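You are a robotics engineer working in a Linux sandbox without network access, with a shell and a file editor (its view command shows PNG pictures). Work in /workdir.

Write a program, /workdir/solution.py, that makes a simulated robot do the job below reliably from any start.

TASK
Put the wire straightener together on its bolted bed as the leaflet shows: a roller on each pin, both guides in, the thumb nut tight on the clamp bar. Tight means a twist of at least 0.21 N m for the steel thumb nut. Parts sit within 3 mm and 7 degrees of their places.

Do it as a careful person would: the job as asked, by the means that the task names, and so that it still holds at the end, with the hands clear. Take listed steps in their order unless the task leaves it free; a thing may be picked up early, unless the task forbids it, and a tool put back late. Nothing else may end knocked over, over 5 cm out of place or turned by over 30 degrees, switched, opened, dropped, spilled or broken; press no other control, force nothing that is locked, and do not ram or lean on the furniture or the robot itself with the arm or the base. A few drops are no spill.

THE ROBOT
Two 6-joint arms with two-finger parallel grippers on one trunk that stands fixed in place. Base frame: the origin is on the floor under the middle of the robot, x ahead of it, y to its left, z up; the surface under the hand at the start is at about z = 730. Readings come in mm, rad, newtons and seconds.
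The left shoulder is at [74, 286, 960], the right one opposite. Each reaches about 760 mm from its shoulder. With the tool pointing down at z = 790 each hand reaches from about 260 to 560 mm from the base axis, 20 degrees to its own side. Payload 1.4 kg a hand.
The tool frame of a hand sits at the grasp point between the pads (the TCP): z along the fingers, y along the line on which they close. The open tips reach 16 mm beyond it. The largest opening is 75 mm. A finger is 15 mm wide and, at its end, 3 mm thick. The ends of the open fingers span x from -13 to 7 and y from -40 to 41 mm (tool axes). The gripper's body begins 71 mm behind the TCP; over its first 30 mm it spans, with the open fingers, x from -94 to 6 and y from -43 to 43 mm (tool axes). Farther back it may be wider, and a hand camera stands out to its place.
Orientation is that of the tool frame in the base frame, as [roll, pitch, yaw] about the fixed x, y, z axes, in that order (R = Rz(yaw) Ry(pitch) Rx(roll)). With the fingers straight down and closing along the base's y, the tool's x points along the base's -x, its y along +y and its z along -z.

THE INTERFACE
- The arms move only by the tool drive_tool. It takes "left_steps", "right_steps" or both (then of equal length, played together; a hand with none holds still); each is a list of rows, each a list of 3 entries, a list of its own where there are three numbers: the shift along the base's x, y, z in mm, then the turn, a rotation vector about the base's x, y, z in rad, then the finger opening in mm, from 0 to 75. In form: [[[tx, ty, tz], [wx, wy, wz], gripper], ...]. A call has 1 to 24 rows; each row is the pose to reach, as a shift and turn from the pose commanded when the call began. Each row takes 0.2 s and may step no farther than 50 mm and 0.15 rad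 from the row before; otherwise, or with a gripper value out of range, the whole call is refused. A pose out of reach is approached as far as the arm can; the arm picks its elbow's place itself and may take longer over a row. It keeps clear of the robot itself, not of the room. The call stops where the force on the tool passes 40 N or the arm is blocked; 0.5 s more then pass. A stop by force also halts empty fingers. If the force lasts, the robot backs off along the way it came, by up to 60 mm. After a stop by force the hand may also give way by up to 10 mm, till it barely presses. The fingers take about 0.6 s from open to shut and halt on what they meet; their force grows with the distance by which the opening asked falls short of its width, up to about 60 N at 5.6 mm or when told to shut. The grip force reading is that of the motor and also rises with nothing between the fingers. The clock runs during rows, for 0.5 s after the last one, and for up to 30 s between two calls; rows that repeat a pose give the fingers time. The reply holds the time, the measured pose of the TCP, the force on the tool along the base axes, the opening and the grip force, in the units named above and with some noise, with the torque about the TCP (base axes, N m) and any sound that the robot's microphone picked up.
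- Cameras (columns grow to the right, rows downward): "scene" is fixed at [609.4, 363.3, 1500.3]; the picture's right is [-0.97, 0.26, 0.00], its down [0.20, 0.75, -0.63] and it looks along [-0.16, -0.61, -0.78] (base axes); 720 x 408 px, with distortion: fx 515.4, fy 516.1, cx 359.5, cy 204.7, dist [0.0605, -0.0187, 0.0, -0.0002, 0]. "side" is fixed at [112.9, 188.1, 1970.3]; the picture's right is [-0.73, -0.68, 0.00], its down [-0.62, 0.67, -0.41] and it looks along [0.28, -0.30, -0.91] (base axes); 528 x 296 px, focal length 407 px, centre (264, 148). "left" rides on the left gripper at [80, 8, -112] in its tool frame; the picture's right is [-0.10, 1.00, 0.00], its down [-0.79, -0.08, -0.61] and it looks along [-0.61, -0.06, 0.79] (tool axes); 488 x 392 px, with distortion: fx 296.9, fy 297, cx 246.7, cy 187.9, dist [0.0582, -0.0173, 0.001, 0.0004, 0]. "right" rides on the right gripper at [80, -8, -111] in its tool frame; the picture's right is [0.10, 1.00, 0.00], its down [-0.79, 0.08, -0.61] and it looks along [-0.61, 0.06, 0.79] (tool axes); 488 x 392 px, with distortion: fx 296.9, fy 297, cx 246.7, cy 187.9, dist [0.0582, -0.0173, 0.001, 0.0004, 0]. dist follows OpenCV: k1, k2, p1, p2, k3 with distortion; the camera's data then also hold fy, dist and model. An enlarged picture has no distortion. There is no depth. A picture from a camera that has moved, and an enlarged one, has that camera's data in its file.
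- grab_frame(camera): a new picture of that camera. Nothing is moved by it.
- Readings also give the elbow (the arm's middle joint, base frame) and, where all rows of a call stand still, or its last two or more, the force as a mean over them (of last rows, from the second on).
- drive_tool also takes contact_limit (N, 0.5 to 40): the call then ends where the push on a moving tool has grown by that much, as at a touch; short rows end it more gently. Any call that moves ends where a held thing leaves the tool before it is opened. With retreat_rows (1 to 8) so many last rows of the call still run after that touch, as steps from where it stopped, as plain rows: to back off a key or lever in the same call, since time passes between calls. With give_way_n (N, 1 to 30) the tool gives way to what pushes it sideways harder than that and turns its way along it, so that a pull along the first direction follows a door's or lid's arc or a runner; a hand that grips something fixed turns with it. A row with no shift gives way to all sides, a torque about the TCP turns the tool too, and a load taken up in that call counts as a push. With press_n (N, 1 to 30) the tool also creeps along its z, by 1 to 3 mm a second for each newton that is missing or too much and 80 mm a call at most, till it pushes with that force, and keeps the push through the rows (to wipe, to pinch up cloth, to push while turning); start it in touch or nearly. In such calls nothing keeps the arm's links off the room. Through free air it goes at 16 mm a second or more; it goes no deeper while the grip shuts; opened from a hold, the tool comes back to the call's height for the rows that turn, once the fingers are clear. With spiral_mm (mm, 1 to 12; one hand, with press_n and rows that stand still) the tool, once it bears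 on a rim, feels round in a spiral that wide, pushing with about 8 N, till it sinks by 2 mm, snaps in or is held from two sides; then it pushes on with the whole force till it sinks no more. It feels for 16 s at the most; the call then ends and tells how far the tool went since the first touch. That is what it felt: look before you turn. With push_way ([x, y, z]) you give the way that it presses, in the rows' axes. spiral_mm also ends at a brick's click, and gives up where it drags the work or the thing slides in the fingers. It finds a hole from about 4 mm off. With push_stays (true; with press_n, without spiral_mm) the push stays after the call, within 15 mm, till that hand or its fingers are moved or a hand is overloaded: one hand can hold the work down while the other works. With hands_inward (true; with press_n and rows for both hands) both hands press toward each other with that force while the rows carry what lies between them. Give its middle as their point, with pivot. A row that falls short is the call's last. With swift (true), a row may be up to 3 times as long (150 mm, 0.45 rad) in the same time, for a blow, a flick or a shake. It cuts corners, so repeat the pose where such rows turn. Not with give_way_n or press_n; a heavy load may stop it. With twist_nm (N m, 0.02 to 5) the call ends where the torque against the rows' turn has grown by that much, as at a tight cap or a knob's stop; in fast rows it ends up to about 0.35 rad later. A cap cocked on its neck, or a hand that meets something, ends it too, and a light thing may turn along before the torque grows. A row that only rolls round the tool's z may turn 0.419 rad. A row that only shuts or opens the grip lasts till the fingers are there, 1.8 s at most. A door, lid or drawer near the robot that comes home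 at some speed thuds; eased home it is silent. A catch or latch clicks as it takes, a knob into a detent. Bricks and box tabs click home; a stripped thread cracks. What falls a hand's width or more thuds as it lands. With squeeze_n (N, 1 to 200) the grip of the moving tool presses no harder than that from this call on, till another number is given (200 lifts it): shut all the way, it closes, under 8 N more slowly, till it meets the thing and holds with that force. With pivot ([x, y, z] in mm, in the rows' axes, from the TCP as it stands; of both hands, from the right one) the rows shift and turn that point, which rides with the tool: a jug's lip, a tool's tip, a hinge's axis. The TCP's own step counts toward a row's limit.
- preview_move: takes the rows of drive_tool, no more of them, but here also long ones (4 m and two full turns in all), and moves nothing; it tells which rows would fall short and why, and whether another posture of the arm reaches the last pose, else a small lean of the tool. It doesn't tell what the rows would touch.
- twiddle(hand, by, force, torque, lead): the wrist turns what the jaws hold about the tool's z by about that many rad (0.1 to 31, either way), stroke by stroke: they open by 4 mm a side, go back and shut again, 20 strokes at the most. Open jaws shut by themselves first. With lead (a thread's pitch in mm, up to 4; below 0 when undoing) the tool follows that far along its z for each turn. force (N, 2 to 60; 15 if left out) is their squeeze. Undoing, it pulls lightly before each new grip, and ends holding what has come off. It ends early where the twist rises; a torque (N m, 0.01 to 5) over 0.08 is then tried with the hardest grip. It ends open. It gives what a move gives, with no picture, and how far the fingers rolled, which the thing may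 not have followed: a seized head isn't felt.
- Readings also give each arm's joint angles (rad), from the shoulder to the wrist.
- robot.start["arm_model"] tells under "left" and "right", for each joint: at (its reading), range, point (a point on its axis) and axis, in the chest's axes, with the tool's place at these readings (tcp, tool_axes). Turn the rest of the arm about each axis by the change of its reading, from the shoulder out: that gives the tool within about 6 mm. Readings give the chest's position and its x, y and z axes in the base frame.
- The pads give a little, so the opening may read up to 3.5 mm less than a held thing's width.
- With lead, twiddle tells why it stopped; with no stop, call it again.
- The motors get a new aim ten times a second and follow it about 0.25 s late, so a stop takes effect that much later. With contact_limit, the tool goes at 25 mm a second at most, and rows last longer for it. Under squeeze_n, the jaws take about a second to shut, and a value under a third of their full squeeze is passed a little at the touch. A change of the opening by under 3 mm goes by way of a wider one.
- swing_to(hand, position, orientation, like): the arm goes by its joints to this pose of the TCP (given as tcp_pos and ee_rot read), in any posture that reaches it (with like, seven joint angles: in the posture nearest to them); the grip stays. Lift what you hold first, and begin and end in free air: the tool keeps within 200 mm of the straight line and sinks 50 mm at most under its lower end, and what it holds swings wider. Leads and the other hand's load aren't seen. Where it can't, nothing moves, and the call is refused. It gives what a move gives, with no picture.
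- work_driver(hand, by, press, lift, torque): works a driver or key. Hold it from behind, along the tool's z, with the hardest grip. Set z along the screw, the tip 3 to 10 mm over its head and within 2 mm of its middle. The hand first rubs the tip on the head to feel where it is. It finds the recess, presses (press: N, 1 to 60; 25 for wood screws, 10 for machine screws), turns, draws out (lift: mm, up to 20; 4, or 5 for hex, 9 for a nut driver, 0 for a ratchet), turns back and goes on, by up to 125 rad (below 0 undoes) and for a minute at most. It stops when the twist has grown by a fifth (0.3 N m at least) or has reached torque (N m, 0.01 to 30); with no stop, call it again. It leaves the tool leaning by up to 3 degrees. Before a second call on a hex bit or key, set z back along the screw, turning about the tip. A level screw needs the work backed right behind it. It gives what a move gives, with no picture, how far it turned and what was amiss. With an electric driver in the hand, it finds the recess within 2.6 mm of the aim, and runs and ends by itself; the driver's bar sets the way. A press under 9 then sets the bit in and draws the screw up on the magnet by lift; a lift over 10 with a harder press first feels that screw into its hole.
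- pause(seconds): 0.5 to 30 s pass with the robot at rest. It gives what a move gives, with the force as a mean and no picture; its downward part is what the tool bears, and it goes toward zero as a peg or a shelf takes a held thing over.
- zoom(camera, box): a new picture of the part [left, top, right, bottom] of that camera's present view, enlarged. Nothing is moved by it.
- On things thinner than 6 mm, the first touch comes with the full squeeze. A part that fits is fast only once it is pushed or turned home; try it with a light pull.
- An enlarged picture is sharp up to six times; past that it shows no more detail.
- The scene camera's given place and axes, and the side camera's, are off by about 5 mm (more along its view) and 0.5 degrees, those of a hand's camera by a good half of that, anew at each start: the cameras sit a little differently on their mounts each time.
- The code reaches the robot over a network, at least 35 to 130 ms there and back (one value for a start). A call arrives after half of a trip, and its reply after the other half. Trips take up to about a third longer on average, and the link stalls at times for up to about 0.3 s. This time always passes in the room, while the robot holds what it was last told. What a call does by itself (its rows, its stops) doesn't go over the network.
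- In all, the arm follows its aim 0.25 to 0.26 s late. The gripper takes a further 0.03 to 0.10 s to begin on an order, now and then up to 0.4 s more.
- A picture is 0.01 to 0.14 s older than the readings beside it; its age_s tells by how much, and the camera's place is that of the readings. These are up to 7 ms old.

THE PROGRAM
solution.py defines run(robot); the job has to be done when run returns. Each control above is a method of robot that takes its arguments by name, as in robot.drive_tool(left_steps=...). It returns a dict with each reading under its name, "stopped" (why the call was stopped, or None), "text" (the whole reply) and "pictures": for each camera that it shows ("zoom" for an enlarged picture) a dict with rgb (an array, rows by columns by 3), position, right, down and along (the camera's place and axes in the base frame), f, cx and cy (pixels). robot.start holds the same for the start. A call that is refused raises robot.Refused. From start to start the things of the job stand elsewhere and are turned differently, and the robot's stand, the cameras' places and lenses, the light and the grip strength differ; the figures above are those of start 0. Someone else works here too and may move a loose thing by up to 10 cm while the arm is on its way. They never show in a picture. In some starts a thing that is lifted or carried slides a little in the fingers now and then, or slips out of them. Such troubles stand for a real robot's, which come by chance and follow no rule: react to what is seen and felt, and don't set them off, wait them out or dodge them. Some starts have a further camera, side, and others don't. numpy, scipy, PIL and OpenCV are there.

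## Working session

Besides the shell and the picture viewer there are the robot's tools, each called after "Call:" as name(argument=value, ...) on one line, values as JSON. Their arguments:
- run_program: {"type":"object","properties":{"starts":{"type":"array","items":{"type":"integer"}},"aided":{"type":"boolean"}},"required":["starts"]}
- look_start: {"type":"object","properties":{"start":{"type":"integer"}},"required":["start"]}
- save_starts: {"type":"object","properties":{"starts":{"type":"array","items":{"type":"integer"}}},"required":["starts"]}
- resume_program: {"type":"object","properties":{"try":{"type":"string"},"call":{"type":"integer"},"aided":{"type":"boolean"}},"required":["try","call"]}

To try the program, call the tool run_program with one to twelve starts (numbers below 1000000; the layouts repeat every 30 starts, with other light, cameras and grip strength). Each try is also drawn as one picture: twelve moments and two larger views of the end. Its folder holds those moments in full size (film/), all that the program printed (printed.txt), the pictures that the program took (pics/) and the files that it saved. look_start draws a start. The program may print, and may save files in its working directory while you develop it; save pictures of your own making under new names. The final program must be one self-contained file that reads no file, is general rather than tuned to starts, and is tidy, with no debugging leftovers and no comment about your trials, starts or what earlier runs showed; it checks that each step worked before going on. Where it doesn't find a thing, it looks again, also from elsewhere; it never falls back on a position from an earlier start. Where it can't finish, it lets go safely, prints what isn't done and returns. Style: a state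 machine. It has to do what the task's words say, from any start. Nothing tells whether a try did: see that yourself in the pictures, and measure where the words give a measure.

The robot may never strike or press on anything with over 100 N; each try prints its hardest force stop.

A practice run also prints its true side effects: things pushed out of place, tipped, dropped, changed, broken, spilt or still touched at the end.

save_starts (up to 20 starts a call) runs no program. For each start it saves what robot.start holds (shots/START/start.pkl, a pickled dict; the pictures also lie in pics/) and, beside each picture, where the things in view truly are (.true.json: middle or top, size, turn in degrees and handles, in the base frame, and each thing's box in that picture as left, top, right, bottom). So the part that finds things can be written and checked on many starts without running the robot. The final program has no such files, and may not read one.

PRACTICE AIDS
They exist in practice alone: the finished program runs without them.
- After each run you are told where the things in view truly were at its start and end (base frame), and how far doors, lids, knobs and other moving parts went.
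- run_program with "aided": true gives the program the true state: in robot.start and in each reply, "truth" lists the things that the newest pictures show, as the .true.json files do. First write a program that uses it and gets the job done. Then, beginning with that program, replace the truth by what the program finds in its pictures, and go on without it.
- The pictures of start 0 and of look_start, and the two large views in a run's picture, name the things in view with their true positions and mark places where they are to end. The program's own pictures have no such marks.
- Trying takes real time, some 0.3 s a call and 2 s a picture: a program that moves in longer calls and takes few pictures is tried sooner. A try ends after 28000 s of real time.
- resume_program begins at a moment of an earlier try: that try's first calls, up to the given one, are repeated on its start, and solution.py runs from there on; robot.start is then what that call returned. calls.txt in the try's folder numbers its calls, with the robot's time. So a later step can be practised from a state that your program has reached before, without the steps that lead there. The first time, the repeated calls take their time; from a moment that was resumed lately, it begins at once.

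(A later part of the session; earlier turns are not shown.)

```bash
cd /workdir; sed -n 296,575p src/p7*.py
```

```text
            except Setback:
                arm.rests = arm.rests[:-2] or arm.rests[:1]
                raise
            arm.parked = rest

    def bring(self, arm, goal, opening, extra=0):
        """Clears the other arm away, and takes this one over a goal."""
        self.park(arm.other, arm.other.rests[-1])
        arm.opening = opening
        arm.travel(goal, self.room, extra)

    def holding(self, arm):
        return arm.opening == 0 and min(self.plan.thing.kind.size) - 4 < arm.gap < self.plan.width + 2.5

    def let_go(self, arm, opening, rise):
        """Opens the fingers and takes them straight up, clear of everything."""
        arm.load = np.empty((0, 3))
        arm.set_fingers(opening)
        start = arm.tool
        arm.glide(shift(0, 0, rise) @ start, 8, 0)
        arm.glide(arm.clear(shift(0, 0, rise) @ start, self.room), 20)

    def goal_tool(self, depth, aside=(0, 0)):
        """The tool's pose that has the held part so deep in its seat."""
        position = self.plan.seat.at_depth(depth)[:3, 3] + np.r_[aside, 0]
        return pose_of(self.plan.goal[:3, :3], position) @ inv(self.hold)

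    def eased_aside(self, arm):
        """How far off the seat's middle the hand has to stay so as not to bear on its sides."""
        mouth = self.plan.seat.mouth
        return np.clip(twist_of(arm.tool @ inv(self.goal_tool(4)), mouth)[:2], -2, 2)

    def replan(self, seat):
        """Plans anew for the part in the hand: to a seat, else to a stopover, else back where it was."""
        arm, thing, solids = self.plan.arm, self.plan.thing, self.obstacles()
        choices = [Choice(arm, arm.gap + 1, inv(self.hold)[None], np.zeros(1))]
        plan = best_plan(choices, thing, seat, solids) if seat else Plan()
        if not plan.arm:
            plan = stopover_plan(choices, self.arms, thing, self.free_seat(thing.kind), solids, self.room)
        if not plan.arm:
            pose = pose_of((self.taken_with @ self.hold)[:3, :3], thing.at)
            back = Seat(thing.kind, pose, thing.corners[:, 2].min(), 0)
            plan = Plan(0, arm, arm.gap + 1, inv(self.hold), pose, thing, back)
        self.plan = plan
        return State.CARRY

    def hold_changed(self):
        change = between(self.hold, inv(self.plan.grip))
        return norm(change[:3]) > 5 or norm(change[3:]) > 5 * DEG

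    # ---- the states: finding and choosing

    def locate(self):
        """Finds the bed with the scene camera, and with it the frame that all places are kept in."""
        if self.setbacks:
            for arm in self.arms:
                arm.send([REST] * 3)
        scene = View(self.robot.grab_frame(camera="scene")["pictures"]["scene"])
        bed = find_bed(scene).pose
        box = scene.box_round(apply(bed, BED.solids[0].corners * 1.2))
        found = fit(View(self.robot.zoom(camera="scene", box=box)["pictures"]["zoom"]),
                    BED, bed, spread(10, 8, 0.5, 3))
        if found.support < 0.42:
            raise Setback("the bed is not in sight")
        scene.pose = inv(found.pose) @ scene.read_pose
        scene.table = table_colour(scene)
        base = inv(shift(found.pose[:2, 3], TABLE_HEIGHT) @ about(Z, yaw_of(found.pose)))
        self.scene, self.room = scene, Room(*table_edges(scene), find_easel(scene), base, scene)
        for arm in self.arms:
            arm.find_fingers(arm.lens)
            arm.shoulder = base @ arm.shoulder
        self.lay_out_rests()
        return State.CALIBRATE

    def calibrate(self):
        """Shows each hand the bed from several sides, to learn the errors of its arm."""
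        for arm in self.arms:
            self.plan = Plan(arm=arm)
            for view in CALIBRATION_VIEWS:
                self.overlook(arm, np.zeros(3), *view)
                self.sight_bed(arm, wide=True)
            if len(arm.sightings) < 3:
                raise Setback(f"the {arm.side} hand does not see the bed")
        return State.SURVEY

    def survey(self):
        """Finds the loose things with the scene camera. After the first time it looks only for
        those that have moved, and these count as no more than leads."""
        for arm in sorted(self.arms, key=lambda arm: arm.parked is not None):
            self.park(arm, min(arm.rests, key=lambda rest: self.shade(arm, rest)))
        self.scene = self.scene_view()
        boxes = tile_boxes(self.scene, grid((-310, 230), (-450, 330), 20).reshape(-1, 3))
        tiles = [self.scene_view(box) for box in boxes]
        if self.first_tiles:
            self.forget_moved(tiles)
        for kind in (RACK, BLOCK, REEL):
            self.loose += sift(self.finds([self.scene], [kind], fallen=False), self.things)
        pins = [pin for rack in self.loose if rack.kind is RACK for pin in self.pins_in(rack)]
        if self.first_tiles:
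            self.leads = sift(pins + self.finds(tiles, PARTS, fallen=True), self.things, 0.3, 2)
        else:
            self.loose += sift(pins, self.things)
            self.loose += sift(self.finds(tiles, PARTS[:-1], fallen=False), self.things)
            self.first_tiles = tiles
            self.first_places = [thing.corners for thing in self.loose if thing.kind in PARTS]
        self.last_tiles = tiles
        last = self.plan.thing.at * (1, 1, 0) if self.plan.thing else np.zeros(3)
        self.unsearched = sorted([last, *SEARCH_SPOTS], key=lambda spot: norm(spot - last))
        self.leads.sort(key=lambda lead: norm(lead.at - last) / 1000 + 0.1 * on_bed(lead.at) - lead.score)
        return State.CHOOSE

    def forget_moved(self, tiles):
        """Forgets the things whose places look different from last time, and marks the pixels
        that have changed since the first time or showed a part then."""
        changes = [tile.change_since(last) for tile, last in zip(tiles, self.last_tiles)]
        for thing in list(self.loose):
            there = [change[tile.silhouette(thing.corners) > 0] for tile, change in zip(tiles, changes)]
            if np.concatenate([[0], *there]).mean() > 0.2:
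                self.loose.remove(thing)
        for tile, first in zip(tiles, self.first_tiles):
            tile.fresh = np.max([tile.change_since(first), *map(tile.silhouette, self.first_places)], 0)

    def finds(self, views, kinds, fallen):
        """What these views show of those of these kinds that are not all accounted for."""
        return [thing for view, kind in itertools.product(views, self.missing(kinds))
                for thing in detect(view, kind, self.things, self.room, fallen)]

    def pins_in(self, rack):
        """What an enlarged picture of the rack shows in each of its holes."""
        corners = apply(rack.pose, RACK.shape.solids[0].corners * (1.5, 1.2, 1))
        view = self.scene_view(self.scene.box_round(np.vstack([corners, corners + 50 * Z])))
        rack.pose = fit(view, RACK.shape, rack.pose, spread(3, 0.7, 0.2, 3)).pose
        fits = [fit(view.behind(rack.solids()), PIN.shape, rack.pose @ shift(hole, 20),
                    spread(1.5, 0.7, 0.5, 1)) for hole in RACK_HOLES]
        return [Thing(PIN, found.pose, found.support, view.eye) for found in fits]

    def search(self):
        """Looks at one more stretch of the table with a hand's camera, for a missing part."""
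        seat = self.next_seat
        if not self.unsearched:
            self.setbacks[seat] += 3
            raise Setback(f"no {seat.kind.name} is to be seen")
        spot = self.unsearched.pop(0)
        self.plan = Plan(arm=self.nearest_arm(spot))
        if self.look_down(self.plan.arm, spot, 0, 130):
            found = self.finds([self.hand_view(self.plan.arm)], [seat.kind], fallen=True)
            self.leads = sift(found, self.things, 0.5, 1)
        return State.CHOOSE

    def confirm(self):
        """Looks at a lead from two sides, to see whether a missing part is there and how it lies."""
        lead = self.leads.pop(0)
        arm, solids, views = self.nearest_arm(lead.at), BED.solids + self.solids(), []
        self.plan = Plan(arm=arm)
        for azimuth in (-35, 35):
            if not self.look_down(arm, lead.at, azimuth, 70):
                return State.CHOOSE
            points = lead.at + (30 + max(lead.kind.size) / 2) * np.array([X, -X, Y, -Y])
            views.append(self.hand_view(arm, points).behind(solids))
        kinds = self.missing([ROLLER, NUT]) if lead.kind in (ROLLER, NUT) else [lead.kind]
        found = [thing for kind in kinds for thing in closer_look(views, kind, lead, solids)]
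        for thing in sift(found, self.things)[:1]:
            thing.top_unknown = thing.kind is GUIDE and not upright(thing.pose)
            self.loose.append(thing)
        return State.CHOOSE

    def find_top(self):
        """Tells the ends of a fallen guide apart by its hole, which lies nearer the top."""
        guide = next(thing for thing in self.loose if thing.top_unknown)
        arm = self.nearest_arm(guide.at)
        self.plan = Plan(arm=arm, thing=guide)
        outward = np.arctan2(*(guide.at - arm.shoulder[:3, 3])[1::-1])
        flat = abs(guide.pose[2, 0]) > 0.7
        azimuth = 0 if flat else np.clip(wrap(yaw_of(guide.pose) - outward, np.pi) / DEG, -70, 70)
        for tilt in (5, 15) if flat else (25, 15):
            self.overlook(arm, guide.at, azimuth, tilt, distance=55)
            lead = hole_lead(self.sight_thing(arm, guide, 14), guide.pose)
            if abs(lead) > 0.04:
                guide.pose = guide.pose @ about(X, np.pi * (lead < 0))
                guide.top_unknown = False
                return State.CHOOSE
        raise Setback("the guide's hole does not show")

    def choose(self):
        """Picks the next step: for a part, an arm and a grip, and if need be a stopover."""
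        seat = self.next_seat
        if seat is None:
            return State.INSPECT
        if seat.thing:
            self.plan = Plan(arm=self.plan.arm, thing=seat.thing, seat=seat)
            return State.TIGHTEN if seat.checked else State.CHECK
        self.leads = [lead for lead in self.leads if self.missing([lead.kind])
                      and not any(overlap(lead, thing) for thing in self.loose)]
        things = [thing for thing in self.loose if thing.kind is seat.kind]
        if self.leads:
            return State.CONFIRM
        if not things:
            return State.SEARCH
        if any(thing.top_unknown for thing in things):
            return State.FIND_TOP
        plans = (self.plans_for([thing for thing in things if on_bed(thing.at)], seat)
                 or self.plans_for(things, seat) or self.clearing_plans(things))
        if not plans or self.setbacks[seat] > MOST_SETBACKS:
            self.loose = [thing for thing in self.loose if thing not in things]
            raise Setback(f"no {seat.kind.name} can be brought to its place")
        self.plan = min(plans, key=lambda plan: plan.cost + 0.7 * (plan.arm is not self.plan.arm))
        self.setbacks[seat] += self.plan.seat is not seat
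        return State.APPROACH

    def plans_for(self, things, seat):
        """The ways to bring one of these things to a seat: straight, or else by a stopover."""
        pairs = [(thing, self.obstacles(thing)) for thing in things]
        plans = [best_plan(pick_choices([arm], thing, solids), thing, seat, solids)
                 for thing, solids in pairs if upright(thing.pose) for arm in self.arms]
        return [plan for plan in plans if plan.arm] or self.stopovers_for(things)

    def stopovers_for(self, things):
        """The ways to set one of these things down on a better place."""
        plans = []
        for thing in things:
            solids, seat = self.obstacles(thing), self.free_seat(thing.kind)
            choices = (pick_choices(self.arms, thing, solids, rough=upright(thing.pose))
                       or pick_choices(self.arms, thing, solids, rough=True))
            plans.append(stopover_plan(choices, self.arms, thing, seat, solids, self.room))
        return [plan for plan in plans if plan.arm]

    def clearing_plans(self, things):
        """The ways to set aside a part that keeps the hands from one of these things."""
        others = [other for other in self.loose
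                  if other.kind in PARTS and not other.top_unknown and other not in things]
        for thing, radius in itertools.product(things, (60, 120, 200)):
            near = [other for other in others if norm(other.at - thing.at) < radius]
            if near and pick_choices(self.arms, thing, self.obstacles(thing, *near), rough=True):
                culprits = [other for other in near if pick_choices(
                    self.arms, thing, self.obstacles(thing, other), rough=True)]
                return self.stopovers_for(culprits or near)
        return []

    # ---- the states: taking a part

    def approach(self):
        """Brings the hand over the part and finds the part with the hand's camera."""
        arm, thing = self.plan.arm, self.plan.thing
        tool = thing.pose @ self.plan.grip
        back = (CARRY_HEIGHT - apply(tool, FINGERTIP)[:, 2].min()) / -tool[2, 2]
        back *= 1 if tool[2, 0] < 0.2 else 0.5
        self.bring(arm, tool @ shift(0, 0, -back), self.plan.width + PICK_ROOM)
        before = thing.pose
        self.sight_thing(arm, thing, 14)
        change = between(before, thing.pose)
        if norm(change[:2]) > 8 or norm(change[3:]) > 12 * DEG:
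            self.setbacks[self.next_seat] += 0.3
            thing.pose = shift(0, 0, -change[2]) @ thing.pose
            return State.CHOOSE
        return State.GRASP

    def grasp(self):
        """Looks again from just above the part, takes it and lifts it."""
        arm, thing, grip = self.plan.arm, self.plan.thing, self.plan.grip
        bite = thing.corners[:, 2].max() - apply(thing.pose @ grip, FINGERTIP)[:, 2].min()
        arm.glide(shift(0, 0, bite + 6) @ thing.pose @ grip, 20)
        self.sight_thing(arm, thing, 5)
        tool = thing.pose @ grip
        arm.settle(shift(0, 0, bite + 2) @ tool, apply(tool, PINCH), 1.8)
        arm.settle(tool, apply(tool, PINCH), 1.3, 8, 2)
        if apply(arm.tool, PINCH)[2] > apply(tool, PINCH)[2] + 5:
            self.loose.remove(thing)
            raise Setback(f"the hand does not get down to the {thing.kind.name}")
        self.taken_with, self.hold = arm.tool, inv(arm.tool) @ thing.pose
        self.hold = shift(0, -self.hold[1, 3], 0) @ self.hold
        arm.set_fingers(0, squeeze_n=60)
        self.loose.remove(thing)
        if not self.holding(arm):
            raise Setback(f"the fingers missed the {thing.kind.name}")
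        arm.load = apply(self.hold, thing.kind.corners)
        if thing.kind is PIN:
            arm.glide(shift(0, 0, 18) @ tool, 5, 0, False)
        arm.glide(arm.clear(tool, self.room), 20, 0)
        return State.CARRY
```

```bash
cd /workdir; cat src/p4*.py
```

```text
# ---------------------------------------------------------------------------- finding things

WORK_AREA = ((-330, 250), (-470, 400))


def grid(xs, ys, step, height=0):
    """Points of a level grid, with x along the first index."""
    x, y = np.meshgrid(np.arange(*xs, step), np.arange(*ys, step), indexing="ij")
    return np.stack([x, y, np.full(x.shape, height)], -1).astype(float)


def likeness(colour, rgb, table):
    """How much, from 0 to 1, pixels look like a colour, taking the table for a middle grey."""
    red, green, blue = np.moveaxis(np.log((rgb + 6.0) / (table + 6.0)), -1, 0)
    light, warmth = (red + green + blue) / 3, red - blue
    tint = np.hypot(red - green, green - blue)
    if colour == "table":
        return ramp(tint, 0.16, 0.08) * ramp(light, -0.85, -0.65)
    if colour == "green":
        return ramp(green - (red + blue) / 2, 0.08, 0.16) * ramp(green - red, 0.05, 0.15)
    if colour == "black":
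        return ramp(light, -0.2, -0.7) * ramp(tint, 0.5, 0.3)
    if colour == "grey":
        return ramp(tint, 0.45, 0.25) * ramp(light, -1.1, -0.7)
    if colour == "red":
        return ramp(red - green, 0.25, 0.45) * ramp(red - 2 * green + blue, 0.05, 0.3)
    if colour == "yellow":
        glare = 1 + ramp(rgb[..., 0], 240, 255)
        return ramp(warmth * glare, 0.12, 0.3) * ramp((green - blue) * glare, 0.08, 0.2)
    return ramp(tint, 0.12, 0.25)


def find_bed(view):
    """The bed's pose in the frame that the view's pose is given in, by its colour and edges."""
    step = 4
    points = grid((100, 900), (-600, 600), step, TABLE_HEIGHT + 14)
    pixels = view.project(points)
    colours, seen = sample(view.rgb, pixels), view.inside(pixels)
    near = seen & (norm(points[..., :2] - (450, 0), axis=-1) < 300)
    green = (likeness("green", colours, np.median(colours[near], 0)) * seen).astype("f4")
    cells, best = grid((-160, 161), (-160, 161), step), (-np.inf,)
    for yaw in np.arange(0, 180, 4) * DEG:
        beyond = (abs(apply(about(Z, -yaw), cells)[..., :2]) - (65, 115)).max(-1)
        match = cv2.filter2D(green, -1, (beyond < 0) - 1.5 * ((beyond > 8) & (beyond < 22)))
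        if match.max() > best[0]:
            best = match.max(), points[np.unravel_index(match.argmax(), match.shape)], yaw
    _, centre, yaw = best
    poses = [shift(centre[:2], TABLE_HEIGHT) @ about(Z, yaw + (half + nudge) * DEG)
             for half in (0, 180) for nudge in (-4, -2, 0, 2, 4)]
    fits = [fit(view, BED, slid(view, pose, slide), spread(10, 6, 0.5, 3), (2, 1.4, 1, 0.7))
            for _, pose, slide in best_slides(view, view.edge_maps(1), BED, poses, 12, 4)]
    return max(fits, key=lambda found: found.support)


def slid(view, pose, slide, rise=0.01):
    """The pose, shifted so that its picture slides by so many pixels. The shift is mostly level;
    rise tells how likely a shift up or down is against a level one."""
    centre = pose[:3, 3]
    step = view.ground(view.project(centre) + slide, centre[2]) - centre
    ray = centre + step - view.eye
    weighted = ray / (1, 1, rise ** 2)
    return shift(step - ray * (step @ weighted) / (ray @ weighted)) @ pose


def tile_boxes(view, points):
    """Overlapping boxes for enlarged pictures that together show these points in detail."""
    pixels = view.project(points)
    pixels = pixels[view.inside(pixels)]
    size = view.size / np.clip(1.3 / view.scale(np.zeros(3)), 2, 4)
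    low, high = pixels.min(0), np.maximum(pixels.max(0) - size, pixels.min(0))
    overlap = 60 * view.scale(np.zeros(3))
    counts = np.ceil((high - low) / (size - overlap)).astype(int) + 1
    corners = itertools.product(*[np.linspace(*ends) for ends in zip(low, high, counts)])
    corners = [np.minimum(corner, view.size - size) for corner in corners]
    return [[int(value) for value in (*corner, *(corner + size))] for corner in corners
            if (abs(pixels - corner - size / 2) < size / 2 - overlap / 3).all(1).any()]


def table_colour(view, things=()):
    """The colour of the bare table in a picture."""
    pixels = grid((4, view.size[0] - 4), (4, view.size[1] - 4), 12)[..., :2].reshape(-1, 2)
    points = view.ground(pixels)
    bare = (abs(points[:, :2] - (-70, -40)) < (235, 350)).all(1)
    solids = [BED.solids[0], *view.screens, *[s for thing in things for s in thing.solids()]]
    bare[bare] = ~hidden(view.eye, points[bare] + 0.5 * Z, solids)
    colours = sample(cv2.blur(view.rgb, (3, 3)), pixels[None, bare | (bare.sum() < 20)])[0]
    colours = colours.astype(float)
    hues = np.log(colours[:, [0, 2]] + 6) - np.log(colours[:, 1:2] + 6)
    plain = norm(hues, axis=1) < 0.35
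    common = np.median(hues[plain | ~plain.any()], 0)
    apart = norm(hues - common, axis=1)
    return np.median(colours[apart <= np.quantile(apart, 0.4)], 0)


def colours_of(view, kind, pose):
    """Colours that a picture has inside a thing's outline, and just outside it."""
    corners = view.project(apply(pose, kind.corners))
    hull = cv2.convexHull(corners.astype("f4"))[:, 0]
    rim = np.vstack([hull + share * (np.roll(hull, 1, 0) - hull) for share in (0, 0.33, 0.67)])
    middle = view.project(pose[:3, 3])
    outward = (rim - middle) / norm(rim - middle, axis=1, keepdims=True)
    for pixels in (np.vstack([middle + part * (rim - middle) for part in (0.4, 0.6, 0.8)]),
                   rim + outward * (2 + 4 * view.scale(pose[:3, 3]))):
        seen = view.inside(pixels) & ~hidden(view.eye, view.ground(pixels, pose[2, 3]), view.screens)
        yield sample(view.rgb, pixels[None])[0, seen] if seen.any() else view.table[None]


def colour_match(view, kind, pose):
    """How well a thing's colour fills its outline, less how much it spills beyond it."""
    inside, outside = colours_of(view, kind, pose)
    glare = 0.7 * ramp(inside.min(1), 235, 250)
    within = np.maximum(likeness(kind.colour, inside, view.table), glare).mean()
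    beyond = likeness(kind.colour, outside, view.table).mean()
    if kind.colour == "grey":
        return within
    return min(1, within * (2 if kind.colour == "black" else 1)) - 0.6 * beyond


def rated(view, kind, found):
    """A fit as a thing, scored by its edges and its colour."""
    score = found.support * ramp(colour_match(view, kind, found.pose), -0.2, 0.7)
    return Thing(kind, found.pose, score * ramp(found.shown, 0.2, 0.7), view.eye)


def locate(view, kind, poses, radius, doubt, tries=4):
    """The best match for a thing within a radius of any of these poses, which share a place."""
    centre, extent = poses[0][:3, 3], norm(kind.size) / 2
    coarse = view.excerpt(centre, extent + radius, min(1.5, 32 / extent))
    reach = int(radius * coarse.scale(centre)) + 2
    blur = max(2, 1.5 * view.scale(centre) / coarse.scale(centre))
    widths = (*np.geomspace(blur, 1.4, 3), 1, 0.7)
    matches = best_slides(coarse, coarse.edge_maps(1.2), kind.shape, poses, reach, tries)
    starts = [slid(coarse, pose, slide, doubt[2] / radius) for _, pose, slide in matches]
    fits = [fit(view, kind.shape, shift(Z * (centre[2] - start[2, 3])) @ start, doubt, widths, start)
            for start in starts]
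    return max((rated(view, kind, found) for found in fits), key=lambda thing: thing.score)


def roller_or_nut(view, thing):
    """Tells the two discs apart, by their bores and by how dark their sides are."""
    roller, nut = (fit(view, kind.shape, thing.pose, spread(5, 1, 0.2, 5)) for kind in (ROLLER, NUT))
    within, _ = colours_of(view, ROLLER, roller.pose)
    light = np.quantile(np.log((within + 6.0) / (view.table + 6.0)).mean(1), 0.15)
    if (roller.support - nut.support + 0.06) / 0.04 - (light + 1.05) / 0.3 > 0:
        return rated(view, ROLLER, roller)
    return rated(view, NUT, nut)


def any_yaw(kind, rest, place):
    """The poses of a thing that rests on a place in one way, however it is turned there."""
    turns = kind.turns if abs(rest[2, 2]) > 0.999 else 1
    return shift(place) @ about(Z, np.arange(0, 360 / turns, 6) * DEG if turns else [0]) @ rest


def upright(pose):
    return pose[2, 2] > 0.9


def on_bed(points):
    return (abs(points[..., :2]) < (62, 112)).all(-1)


def hole_lead(view, pose):
    """How much more a guide's near face shows its hole at this pose than end for end."""
    face = np.sign(apply(inv(pose), view.eye)[0]) * GUIDE.size[0] / 2

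    def colour(z):
        spots = np.c_[np.full(8, face), polygon(1, 8, 0, z)]
        return sample(view.soft, view.project(apply(pose, spots))[None])[0].mean(0)

    plain = np.median([colour(z) for z in (-12, 0, 12)], 0)
    return norm(colour(GUIDE_HOLE) - plain) - norm(colour(-GUIDE_HOLE) - plain)


def likely_places(view, kind, known):
    """Places, best first, where a picture has an unknown patch of this kind's size and colour."""
    step = 2
    points = grid(*WORK_AREA, step, kind.size[2] / 2)
    pixels = view.project(points)
    seen = view.inside(pixels)
    image = (likeness(kind.colour, view.rgb, view.table) * view.fresh).astype("f4")
    if kind.colour == "grey":
        slope = np.hypot(*[cv2.Sobel(view.soft.mean(2), -1, *way) for way in ((1, 0), (0, 1))])
        image *= ramp(slope, 0.04, 0.2)
    for thing in known:
        if thing.kind.colour == kind.colour:
            image *= 1 - view.silhouette(thing.corners)
    patch = sample(image, pixels) * seen
    width = np.sqrt(kind.size[0] * kind.size[1]) / 2.5 / step
    patch = cv2.GaussianBlur(patch, (0, 0), width) - cv2.GaussianBlur(patch, (0, 0), 2.2 * width)
    peaks = (patch == maximum_filter(patch, int(3 * width))) & (patch > 0.04) & seen
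    return points[peaks][np.argsort(-patch[peaks])]


def toward(eye, point, height):
    """Where the ray from an eye through a point comes to a height."""
    return eye + (point - eye) * (height - eye[2]) / (point[2] - eye[2])


def footings(eye, point, half, solids, margin):
    """The spots on the table and on top of solids where a thing with this half height could
    rest and be seen toward a point, the highest first."""
    spots = {0: toward(eye, point, half) - half * Z}
    for solid in solids:
        top = solid.corners[:, 2].max()
        spot = toward(eye, point, top + half) - half * Z
        if top < 45 and solid.distance(spot - Z) < margin:
            spots[round(top / 2)] = spot
    return [spots[level] for level in sorted(spots, reverse=True)]


def sunk(thing, solids):
    """Whether the upper half of a thing would lie within one of the solids."""
    points = (thing.at + thing.corners) / 2
    points[:, 2] = np.maximum(points[:, 2], thing.at[2])
    return any(solid.distance(points).min() < -1.5 for solid in solids)


def detect(view, kind, known, room, fallen):
    """What seems to be of this kind in a picture, besides the known things. One that may have
    fallen is looked for in every way to rest, and on other things too."""
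    solids = BED.solids + [solid for thing in known for solid in thing.solids()]
    view = view.behind(solids)
    places = likely_places(view, kind, known)
    places = places[room.on_table(places)]
    if fallen:
        guesses = [(rest, spot) for place in places[:kind.count + 3] for rest in kind.rests
                   for spot in footings(view.eye, place, rest[2, 3], solids, 3)]
    else:
        guesses = [(kind.rests[0], place * (1, 1, 0)) for place in places[~on_bed(places)][:kind.count + 3]]
    found = [locate(view, kind, any_yaw(kind, rest, spot), 8 + max(kind.size) / 4,
                    spread(5, 3, 8, 15) if spot[2] > 1 else spread(5, 0.7, 0.2, 15)) for rest, spot in guesses]
    if kind in (ROLLER, NUT) and not fallen:
        found = [roller_or_nut(view, thing) for thing in found]
    return [thing for thing in found if room.on_table(thing.at) and not (fallen and sunk(thing, solids))]


def in_both(views, kind, poses, doubt):
    """The match for a thing near these poses that two views bear out best."""
    found = []
    for first, second in (views, views[::-1]):
        one = locate(first, kind, poses, 16, doubt)
        two = locate(second, kind, [one.pose], 2 * doubt[2] + 3, doubt)
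        for _ in range(3 if doubt[2] > 1 else 0):
            one = locate(first, kind, [two.pose], 2 * doubt[2], doubt, 2)
            two = locate(second, kind, [one.pose], 2 * doubt[2], doubt, 2)
        agreement = ramp(norm(one.at - two.at), 9, 4.5)
        found.append(Thing(kind, two.pose, np.sqrt(one.score * two.score) * agreement))
    return max(found, key=lambda thing: thing.score)


def closer_look(views, kind, lead, solids):
    """How a thing of this kind may lie where a lead was seen, by two views from near by: level
    on the table or on something else, or failing that, leaning on something."""
    guesses = [(rest, spot) for rest in kind.rests
               for spot in footings(lead.seen_from, lead.at, rest[2, 3], solids, 12)]
    found = [in_both(views, kind, any_yaw(kind, *guess), spread(5, 0.5, 0.1, 15)) for guess in guesses]
    if max(thing.score for thing in found) < 0.55:
        for rest, spot in [guess for guess in guesses if guess[1][2] > 1]:
            middle = toward(lead.seen_from, lead.at, rest[2, 3] + 0.7 * spot[2])
            poses = np.vstack([any_yaw(kind, about(X, lean * DEG) @ pose_of(rest[:3, :3]), middle)
                               for lean in (15, 35)])
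            found.append(in_both(views, kind, poses, spread(5, 4, 10, 15)))
            found[-1].score -= 0.06
    return [thing for thing in found if not sunk(thing, solids)]


def overlap(one, other):
    """Whether two things would take up the same space. A pin may stand in the other's hole."""
    pairs = ((one, other), (other, one))
    if any(a.kind is PIN and upright(a.pose) and b.kind in (RACK, BLOCK, ROLLER) for a, b in pairs):
        return False
    return any((solid.distance(np.vstack([b.at, 0.3 * b.at + 0.7 * b.corners])) < 0).any()
               for a, b in pairs for solid in a.solids())


def sift(found, known, least=0.45, spare=0):
    """The best of the finds, as many as are missing of each kind and none within another."""
    kept = list(known)
    for thing in sorted(found, key=lambda thing: -thing.score):
        enough = sum(other.kind is thing.kind for other in kept) >= thing.kind.count + spare
        if thing.score > least and not enough and not any(overlap(thing, other) for other in kept):
            kept.append(thing)
    return kept[len(known):]


def table_edges(view):
    """The x of the table's near edge and the y of its right edge, where the wall stands."""
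    step = 3
    points = grid((-450, 120), (-600, 200), step)
    pixels = view.project(points)
    bare = (likeness("table", sample(view.rgb, pixels), view.table) - 0.45) * view.inside(pixels)
    xs, ys = points[:, 0, 0], points[0, :, 1]
    near = xs[np.cumsum(bare[::-1, ys > -330].mean(1))[::-1].argmax()]
    right = ys[np.cumsum(bare[xs > -230, ::-1].mean(0))[::-1].argmax()]
    return min(near, -150), min(right, -250)


def find_easel(view):
    """The pose of the easel, by the rim of the bright leaflet that leans on it."""
    light = cv2.GaussianBlur(np.log(view.rgb.min(2) + 6.0).astype("f4"), (0, 0), 1.2)
    places, found = grid((80, 300), (-220, 120), 7).reshape(-1, 1, 3), []
    for yaw in np.arange(-24, 25, 2) * DEG:
        corners = view.project(places + apply(about(Z, yaw), LEAFLET))
        sides = np.roll(corners, -1, 1) - corners
        normals = sides[..., ::-1] * (1, -1) / norm(sides, axis=-1, keepdims=True)
        normals *= np.sign((normals * corners).sum((1, 2), keepdims=True)
                           - (normals * corners[:, :1]).sum((1, 2), keepdims=True))
        rim = np.hstack([corners + share * sides for share in np.arange(0.03, 1, 0.06)])
        outward = 3 * np.tile(normals, (1, rim.shape[1] // 4, 1))
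        steps = sample(light, rim - outward) - sample(light, rim + outward)
        scores = (np.clip(steps, -0.2, 0.3) * view.inside(rim)).mean(1)
        found.append((scores.max(), yaw, scores.argmax()))
    _, yaw, best = max(found)
    return shift(places[best, 0]) @ about(Z, yaw)
```

```bash
cd /workdir; cat src/p6*.py
```

```text
# ---------------------------------------------------------------------------- planning

CARRY_HEIGHT = 70                       # nothing on the table or the bed stands taller
PINCH = np.array([2, 0, 10.5])          # where the pads take a thing, in the tool frame
FINGERTIP = np.array([(FINGER_FRONT, 0, 16), (-4.4, 0, 16), (-27.6, 0, -12.45)])
FINGER_SKIN = np.minimum(np.vstack([solid.skin(step) for solid, step in zip(FINGER, (5, 9, 14, 22))]),
                         (99, 99, FINGERTIP[0, 2]))
BODY_SKIN = np.vstack([solid.skin(22) for solid in HAND_BODY]
                      + [solid.skin(11) for solid in CAMERA_BODY])
PICK_ROOM, RELEASE_ROOM = 8, 6          # how much wider than a thing the fingers open round it
AZIMUTHS, TILTS = np.arange(0, 360, 10) * DEG, np.r_[-45:51:5, 53, 56] * DEG
ARMS_APART = 200


def hand_points(opening):
    finger = FINGER_SKIN + (0, opening / 2, 0)
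    return np.vstack([finger, finger * (1, -1, 1), BODY_SKIN])


def facing(azimuth, tilt):
    """The hand with its fingers leaning by tilt toward an azimuth, closing level."""
    return about(Z, azimuth) @ about(Y, -np.asarray(tilt)) @ FLIP


@dataclass
class Room:
    """What stands round the table."""
    near_edge: float
    right_edge: float
    easel: np.ndarray
    base: np.ndarray
    scene: View

    def __post_init__(self):
        self.wall_y = self.right_edge - 8
        wall = cuboid((-900, 900), (self.wall_y - 300, self.wall_y), (-100, 900))
        self.stand = cuboid((-300, 166), (-600, 600), (0, 866)).moved(self.base)
        wedge = np.vstack([LEAFLET - 4 * X, LEAFLET[:2] + 300 * X])
        self.leaflet = Solid(wedge * (1, 1.02, 1.03)).moved(self.easel)
        self.stand.berth, self.leaflet.berth = 11, 6
        self.solids = [wall, self.stand, self.leaflet]

    def on_table(self, points, rim=0):
        return ((points[..., 0] > self.near_edge + rim) & (points[..., 1] > self.right_edge + rim)
                & (self.leaflet.distance(points * (1, 1, 0) + Z) > -8))

    def way_out(self, points, margin):
        """The shift that takes points up over the table, and clear of what stands round it."""
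        up = max(0, CARRY_HEIGHT + margin - points[:, 2].min()) * Z
        aside = max(0, self.wall_y + 6 + margin - points[:, 1].min()) * Y
        ahead = max(0, 16 + margin - self.stand.distance(points + up).min()) * self.base[:3, 0]
        x, y, z = apply(inv(self.easel), points + up).T
        depth, half, height = LEAFLET[2]
        beyond = np.minimum(x - z * depth / height, 3 * (half - abs(y))) + 16 + margin
        return up + aside + ahead - max(0, beyond.max()) * self.easel[:3, 0]


def crowding(tools, opening, solids):
    """A cost for how near the hand comes to solids at each pose; infinite where it meets one."""
    points = hand_points(opening)
    margins = 0.3 + 0.045 * np.maximum(0, norm(points[:, ::2] - PINCH[::2], axis=1) - 12)
    placed = np.einsum("nij,pj->npi", tools[:, :3, :3], points) + tools[:, None, :3, 3]
    over_table = (placed[..., 2] - margins).min(1, where=points[:, 2] < -20, initial=99)
    cost = np.where((over_table < 0) | (placed[..., 2].min(1) < 0), np.inf, np.exp(-over_table / 3))
    for solid in solids:
        reach = 4 + 4 * solid.berth
        low, high = solid.corners.min(0) - reach, solid.corners.max(0) + reach
        if not len(tools) or (tools[:, :3, 3].min(0) - high).max() > 220 \
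                or (low - tools[:, :3, 3].max(0)).max() > 220:
            continue
        poses, close = np.nonzero(placed[..., 2] < high[2])
        near = placed[poses, close]
        inside = ((near > low) & (near < high)).all(1)
        clear = np.full(len(tools), 99.0)
        np.minimum.at(clear, poses[inside], solid.distance(near[inside]) - margins[close[inside]])
        cost += np.where(clear < 0, np.inf, solid.berth / 2 * np.exp(-np.maximum(clear, 0) / solid.berth))
    return cost


def elbow_room(arm, tools):
    """How far, seen from above, an arm keeps at each pose from the other, which makes way."""
    wrist, shoulder = (tools @ (-FLANGE[0], 0, -FLANGE[1], 1))[..., :2], arm.shoulder[:2, 3]
    start, end = apply(arm.other.rests[-1] @ inv(REST), [(-90, 0, 0), (245, 0, 0)])[:, :2]
    way = end - start
    points = np.array([shoulder + share * (wrist - shoulder) for share in (0.7, 0.85, 1)]) - start
    return norm(points - np.clip(points @ way / (way @ way), 0, 1)[..., None] * way, axis=-1).min(0)


def strain(arm, tools):
    """A cost for how awkward each pose is for an arm; infinite where it is out of reach."""
    links, span = arm.links_for(tools)
    room = np.minimum(links - JOINT_RANGES[:, 0], JOINT_RANGES[:, 1] - links).min(-1)
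    tilt = np.arctan2(-tools[..., 2, 0], -tools[..., 2, 2])
    spare = LONGEST_SPAN - 3 - span
    apart = elbow_room(arm, tools) - ARMS_APART
    cost = ((np.maximum(0, span - 480) / 22) ** 2 + 6 * np.exp(-np.maximum(spare, 0) / 3)
            + 2 * np.exp(-np.maximum(room, 0) / (5 * DEG)) + ((tilt - 12 * DEG) / (28 * DEG)) ** 2
            + 0.3 * links[..., 5] ** 2 + links[..., 4] ** 2 + 4 * np.exp(-np.maximum(apart, 0) / 15))
    for tool in arm.shunned:
        cost += 3 * np.exp(-(((tools - tool)[..., :3, :] / (0.3, 0.3, 0.3, 60)) ** 2).sum((-2, -1)))
    unable = (spare < 0) | (room < 2.5 * DEG) | (apart < 0) | (tools[..., 2, 2] > -0.45)
    return np.where(unable, np.inf, cost)


def effort(arm, tools, opening, solids, lift=0):
    """The cost of working at each pose, from which the hand has to rise by lift."""
    cost = np.maximum(strain(arm, tools), strain(arm, shift(0, 0, lift) @ tools))
    able = np.isfinite(cost)
    if able.any():
        _, first, same = np.unique(tools[able].round(3) + 0.0, axis=0, return_index=True,
                                   return_inverse=True)
        cost[able] += crowding(tools[able][first], opening, solids)[same.ravel()]
    return cost


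def grips(thing, rough=False):
    """The ways to take a thing as it lies: a width, tool poses, and a cost for each pose.
    Rough ways meet a thing askew, which does for taking it to a better place."""
    kind, pose, corners = thing.kind, thing.pose, thing.corners
    if kind.turns == 0 and abs(pose[2, 2]) > 0.9:
        ways = [(AZIMUTHS, 0)]
    else:
        skews = np.array((0, -15, 15, -30, 30, 45) if rough and kind not in (ROLLER, NUT) else (0,))
        ways = [(np.arctan2(axis[1], axis[0]) + np.array([-90, 90]) * DEG, skew)
                for axis in pose[:3, :3].T if abs(axis[2]) < 0.4 for skew in skews * DEG]
    for azimuths, skew in ways:
        length, width, _ = np.ptp(corners @ about(Z, azimuths[0])[:3, :3], axis=0)
        width = min((width + 20 * abs(np.sin(skew))) / np.cos(skew),
                    np.ptp(corners @ about(Z, azimuths[0] + skew)[:3, 1]))
        if width > (65 if length > 30 or skew == 0 else 25):
            continue
        steps = 8 if length > 60 else 6 if length > 34 else 0 if upright(pose) else 2
        offsets = np.unique(np.arange(-2, 3) * steps)
        azimuth, tilt, offset = np.array(list(itertools.product(azimuths, TILTS, offsets))).T
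        tools = facing(azimuth + skew, tilt)
        ahead = about(Z, azimuth)[:, :2, 0] * offset[:, None]
        tools[:, :2, 3] = thing.at[:2] + ahead - tools[:, :2, :3] @ PINCH
        low, high = corners[:, 2].min(), corners[:, 2].max()
        bite = kind.bite if abs(pose[2, 2]) > 0.9 else (high - low) / 2 + 4
        tools[:, 2, 3] = max(high - bite, 1.5) - (tools[:, 2, :3] @ FINGERTIP.T).min(1)
        grazing = (tilt > 26 * DEG) & (not upright(pose))
        yield width, tools, abs(skew) / DEG / (6 if width < 20 else 1) + (offset / 10) ** 2 + 15 * grazing


def equivalents(kind, pose):
    """All poses in which a thing looks and works the same as in this one."""
    turns = pose @ about(Z, np.arange(0, 360, 360 / (kind.turns or 36)) * DEG)
    return np.vstack([turns, turns @ about(X, np.pi)]) if kind in (PIN, ROLLER) else turns


@dataclass
class Plan:
    """An arm, how it holds a thing, and the pose to bring the thing to."""
    cost: float = np.inf
    arm: object = None
    width: float = 0
    grip: np.ndarray = None     # the tool's pose in the thing's frame
    goal: np.ndarray = None
    thing: Thing = None
    seat: object = None

    def __post_init__(self):
        self.start = self.thing and self.thing.pose


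@dataclass
class Choice:
    """Grips of one width that an arm has on a thing: tool poses in its frame, and their costs."""
    arm: object
    width: float
    grips: np.ndarray
    costs: np.ndarray


def pick_choices(arms, thing, solids, rough=False):
    """The grips that the arms can make on a thing where it lies."""
    choices, lift = [], 50 if not upright(thing.pose) else 18 if thing.kind is PIN else 0
    for arm, (width, tools, costs) in itertools.product(arms, list(grips(thing, rough))):
        costs = costs + effort(arm, tools, width + PICK_ROOM, solids, lift)
        able = np.isfinite(costs)
        if able.any():
            choices.append(Choice(arm, width, inv(thing.pose) @ tools[able], costs[able]))
    return choices


def placing_costs(choice, seat, solids):
    """The poses that a part may take in a seat, and the cost of each with each grip."""
    goals = equivalents(seat.kind, seat.at_depth(seat.depth))
    tools = (goals[:, None] @ choice.grips).reshape(-1, 4, 4)
    costs = effort(choice.arm, tools, choice.width + RELEASE_ROOM, solids, seat.depth + 4)
    return goals, choice.costs + costs.reshape(len(goals), -1)


def best_plan(choices, thing, seat, solids):
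    """The cheapest of these grips for also putting the thing in a seat."""
    best = Plan()
    for choice in choices:
        goals, costs = placing_costs(choice, seat, solids)
        goal, grip = np.unravel_index(costs.argmin(), costs.shape)
        if costs.min() < best.cost:
            best = Plan(costs.min(), choice.arm, choice.width, choice.grips[grip], goals[goal],
                        thing, seat)
    return best


def table_costs(choice, rest):
    """The cost of each grip on a part that rests on the bare table in this way."""
    tools = rest @ choice.grips
    costs = np.where(tools[:, 2, 2] < -0.45, choice.costs, np.inf)
    able = np.isfinite(costs)
    if able.any():
        costs[able] += crowding(tools[able], choice.width + PICK_ROOM, [])
    return costs


def least_strain(choices, rest, poses):
    """For each pose of a part on the table, about the least cost of working on it there."""
    least = np.full(len(poses), np.inf)
    for choice in choices:
        costs = table_costs(choice, rest)
        for i in np.argsort(costs)[:min(10, np.isfinite(costs).sum())]:
            least = np.minimum(least, costs[i] + strain(choice.arm, poses @ choice.grips[i]))
    return least


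def stopover_plan(choices, arms, thing, seat, solids, room):
    """The best way to set a part down, with one of these grips, on a free place of the table:
    standing, so that it can go on to its seat, or else lying so that it can be stood up."""
    kind = thing.kind
    spots = grid((-230, 100), (-300, 181), 30).reshape(-1, 3)
    free = np.min([solid.distance(spots + 4 * Z) for solid in solids], 0) - norm(kind.size) / 2
    able = (free > 10) & room.on_table(spots, 70)
    unseen = ~room.scene.inside(room.scene.project(spots), 15)
    drawbacks = (3 * np.exp(-free / 20) + norm(spots, axis=1) / 200 + 4 * unseen)[able]
    places = np.array([shift(spot) @ about(Z, np.arange(0, 360, 15) * DEG) for spot in spots[able]])
    alike = equivalents(kind, np.eye(4))[::1 if kind.turns else 36]
    inward = [Choice(c.arm, c.width, (alike[:, None] @ c.grips).reshape(-1, 4, 4),
                     np.tile(c.costs, len(alike))) for c in choices]

    def onward_costs(choice, rest):
        if upright(rest):
            return placing_costs(choice, seat, solids)[1].min(0)
        return table_costs(choice, kind.rests[0]) + 15

    best = Plan()
    for rest in kind.rests[:1] if upright(thing.pose) else kind.rests:
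        onward = [Choice(arm, width, inv(rest) @ tools, costs)
                  for arm in arms for width, tools, costs in grips(Thing(kind, rest))]
        for choice in onward:
            choice.costs = onward_costs(choice, rest)
        poses = (places @ rest).reshape(-1, 4, 4)
        costs = least_strain(inward, rest, poses) + np.minimum(least_strain(onward, rest, poses), 60)
        costs = costs.reshape(len(places), -1) + drawbacks[:, None]
        for spot in np.argsort(costs.min(1))[:12]:
            stop = Thing(kind, places[spot, costs[spot].argmin()] @ rest)
            plan = best_plan(choices, thing, Seat(kind, stop.pose, 0, 0), solids)
            plan.cost += drawbacks[spot]
            if plan.cost + 15 * (not upright(rest)) < best.cost:
                later = [onward_costs(choice, rest).min() for choice in pick_choices(arms, stop, solids)]
                plan.cost += min([60, *later])
                best = min(best, plan, key=lambda plan: plan.cost)
    return best


@dataclass(eq=False)
class Seat:
    """A part's place on the bed, or a stopover on the table."""
    kind: Kind
    pose: np.ndarray
    rim: float                  # the height at which the part's underside first meets it
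    depth: float                # how far the hand takes the part in before it lets go
    host: object = None         # the seat of the part that this one goes into or onto
    thing: Thing = None         # the part that was put here
    checked: bool = False       # whether it has been seen to sit right

    @property
    def mouth(self):
        """The middle of the rim, wherever the host truly sits."""
        mouth = np.r_[self.pose[:2, 3], self.rim]
        if self.host and self.host.thing:
            mouth[:2] = apply(self.host.thing.pose @ inv(self.host.pose), mouth)[:2]
        return mouth

    @property
    def place(self):
        """The pose in which the part is to end."""
        return pose_of(self.pose[:3, :3], np.r_[self.mouth[:2], self.pose[2, 3]])

    def at_depth(self, depth):
        """The pose of a part that has gone in so far."""
        half = abs(self.pose[2, :3]) @ self.kind.size / 2
        return pose_of(self.pose[:3, :3], self.mouth + (half - depth) * Z)


def leaflet_seats():
    """The places of all parts, in the leaflet's order; far ones come before near ones."""
    block = Seat(BLOCK, shift(2.85, 0, 18) @ about(Z, -90 * DEG), RAIL_TOP, 8)
    pins = [Seat(PIN, block.pose @ shift(hole, 13), RAIL_TOP, 14, block) for hole in BLOCK_HOLES]
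    pins += [Seat(PIN, shift(hole, 31), RAIL_TOP, 14) for hole in RAIL_HOLES]
    return [block,
            Seat(BAR, shift(STUD, 32) @ about(Z, 90 * DEG), STUD_TOP, 24),
            Seat(NUT, shift(STUD, 45.5), STUD_TOP, 2),
            *pins,
            *[Seat(ROLLER, shift(pin.pose[:2, 3], 33), PIN_TOP, 12, pin) for pin in pins],
            *[Seat(GUIDE, shift(place, 28) @ about(Z, 90 * DEG), RAIL_TOP, 14) for place in SOCKETS]]


class Search:
    """Where to aim next at a seat's mouth, given where the tries that missed it came down."""
    OFFSETS = grid((-3.5, 3.6), (-3.5, 3.6), 0.25)[..., :2].reshape(-1, 2)

    def __init__(self, play):
        self.play = play                # how far off a part may come down and still go in
        self.odds = (1 + (self.OFFSETS ** 2).sum(1) / 2.5) ** -3
        self.drift = np.zeros(2)        # how far from its aim the hand tends to come down
        self.misses = 0

    def chances(self, landings, blur):
        apart = norm((landings[:, None] - self.OFFSETS) / self.play, axis=-1)
        return 1 / (1 + np.exp((apart - 1) / blur))

    @property
    def aim(self):
        return self.OFFSETS[(self.chances(self.OFFSETS, 0.4) @ self.odds).argmax()] - self.drift

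    def missed(self, landing):
        self.drift = self.drift + np.clip(0.5 * (landing - self.aim - self.drift), -1, 1)
        self.odds = self.odds * (1 - 0.92 * self.chances(landing[None], 0.2)[0])
        self.misses += 1
```

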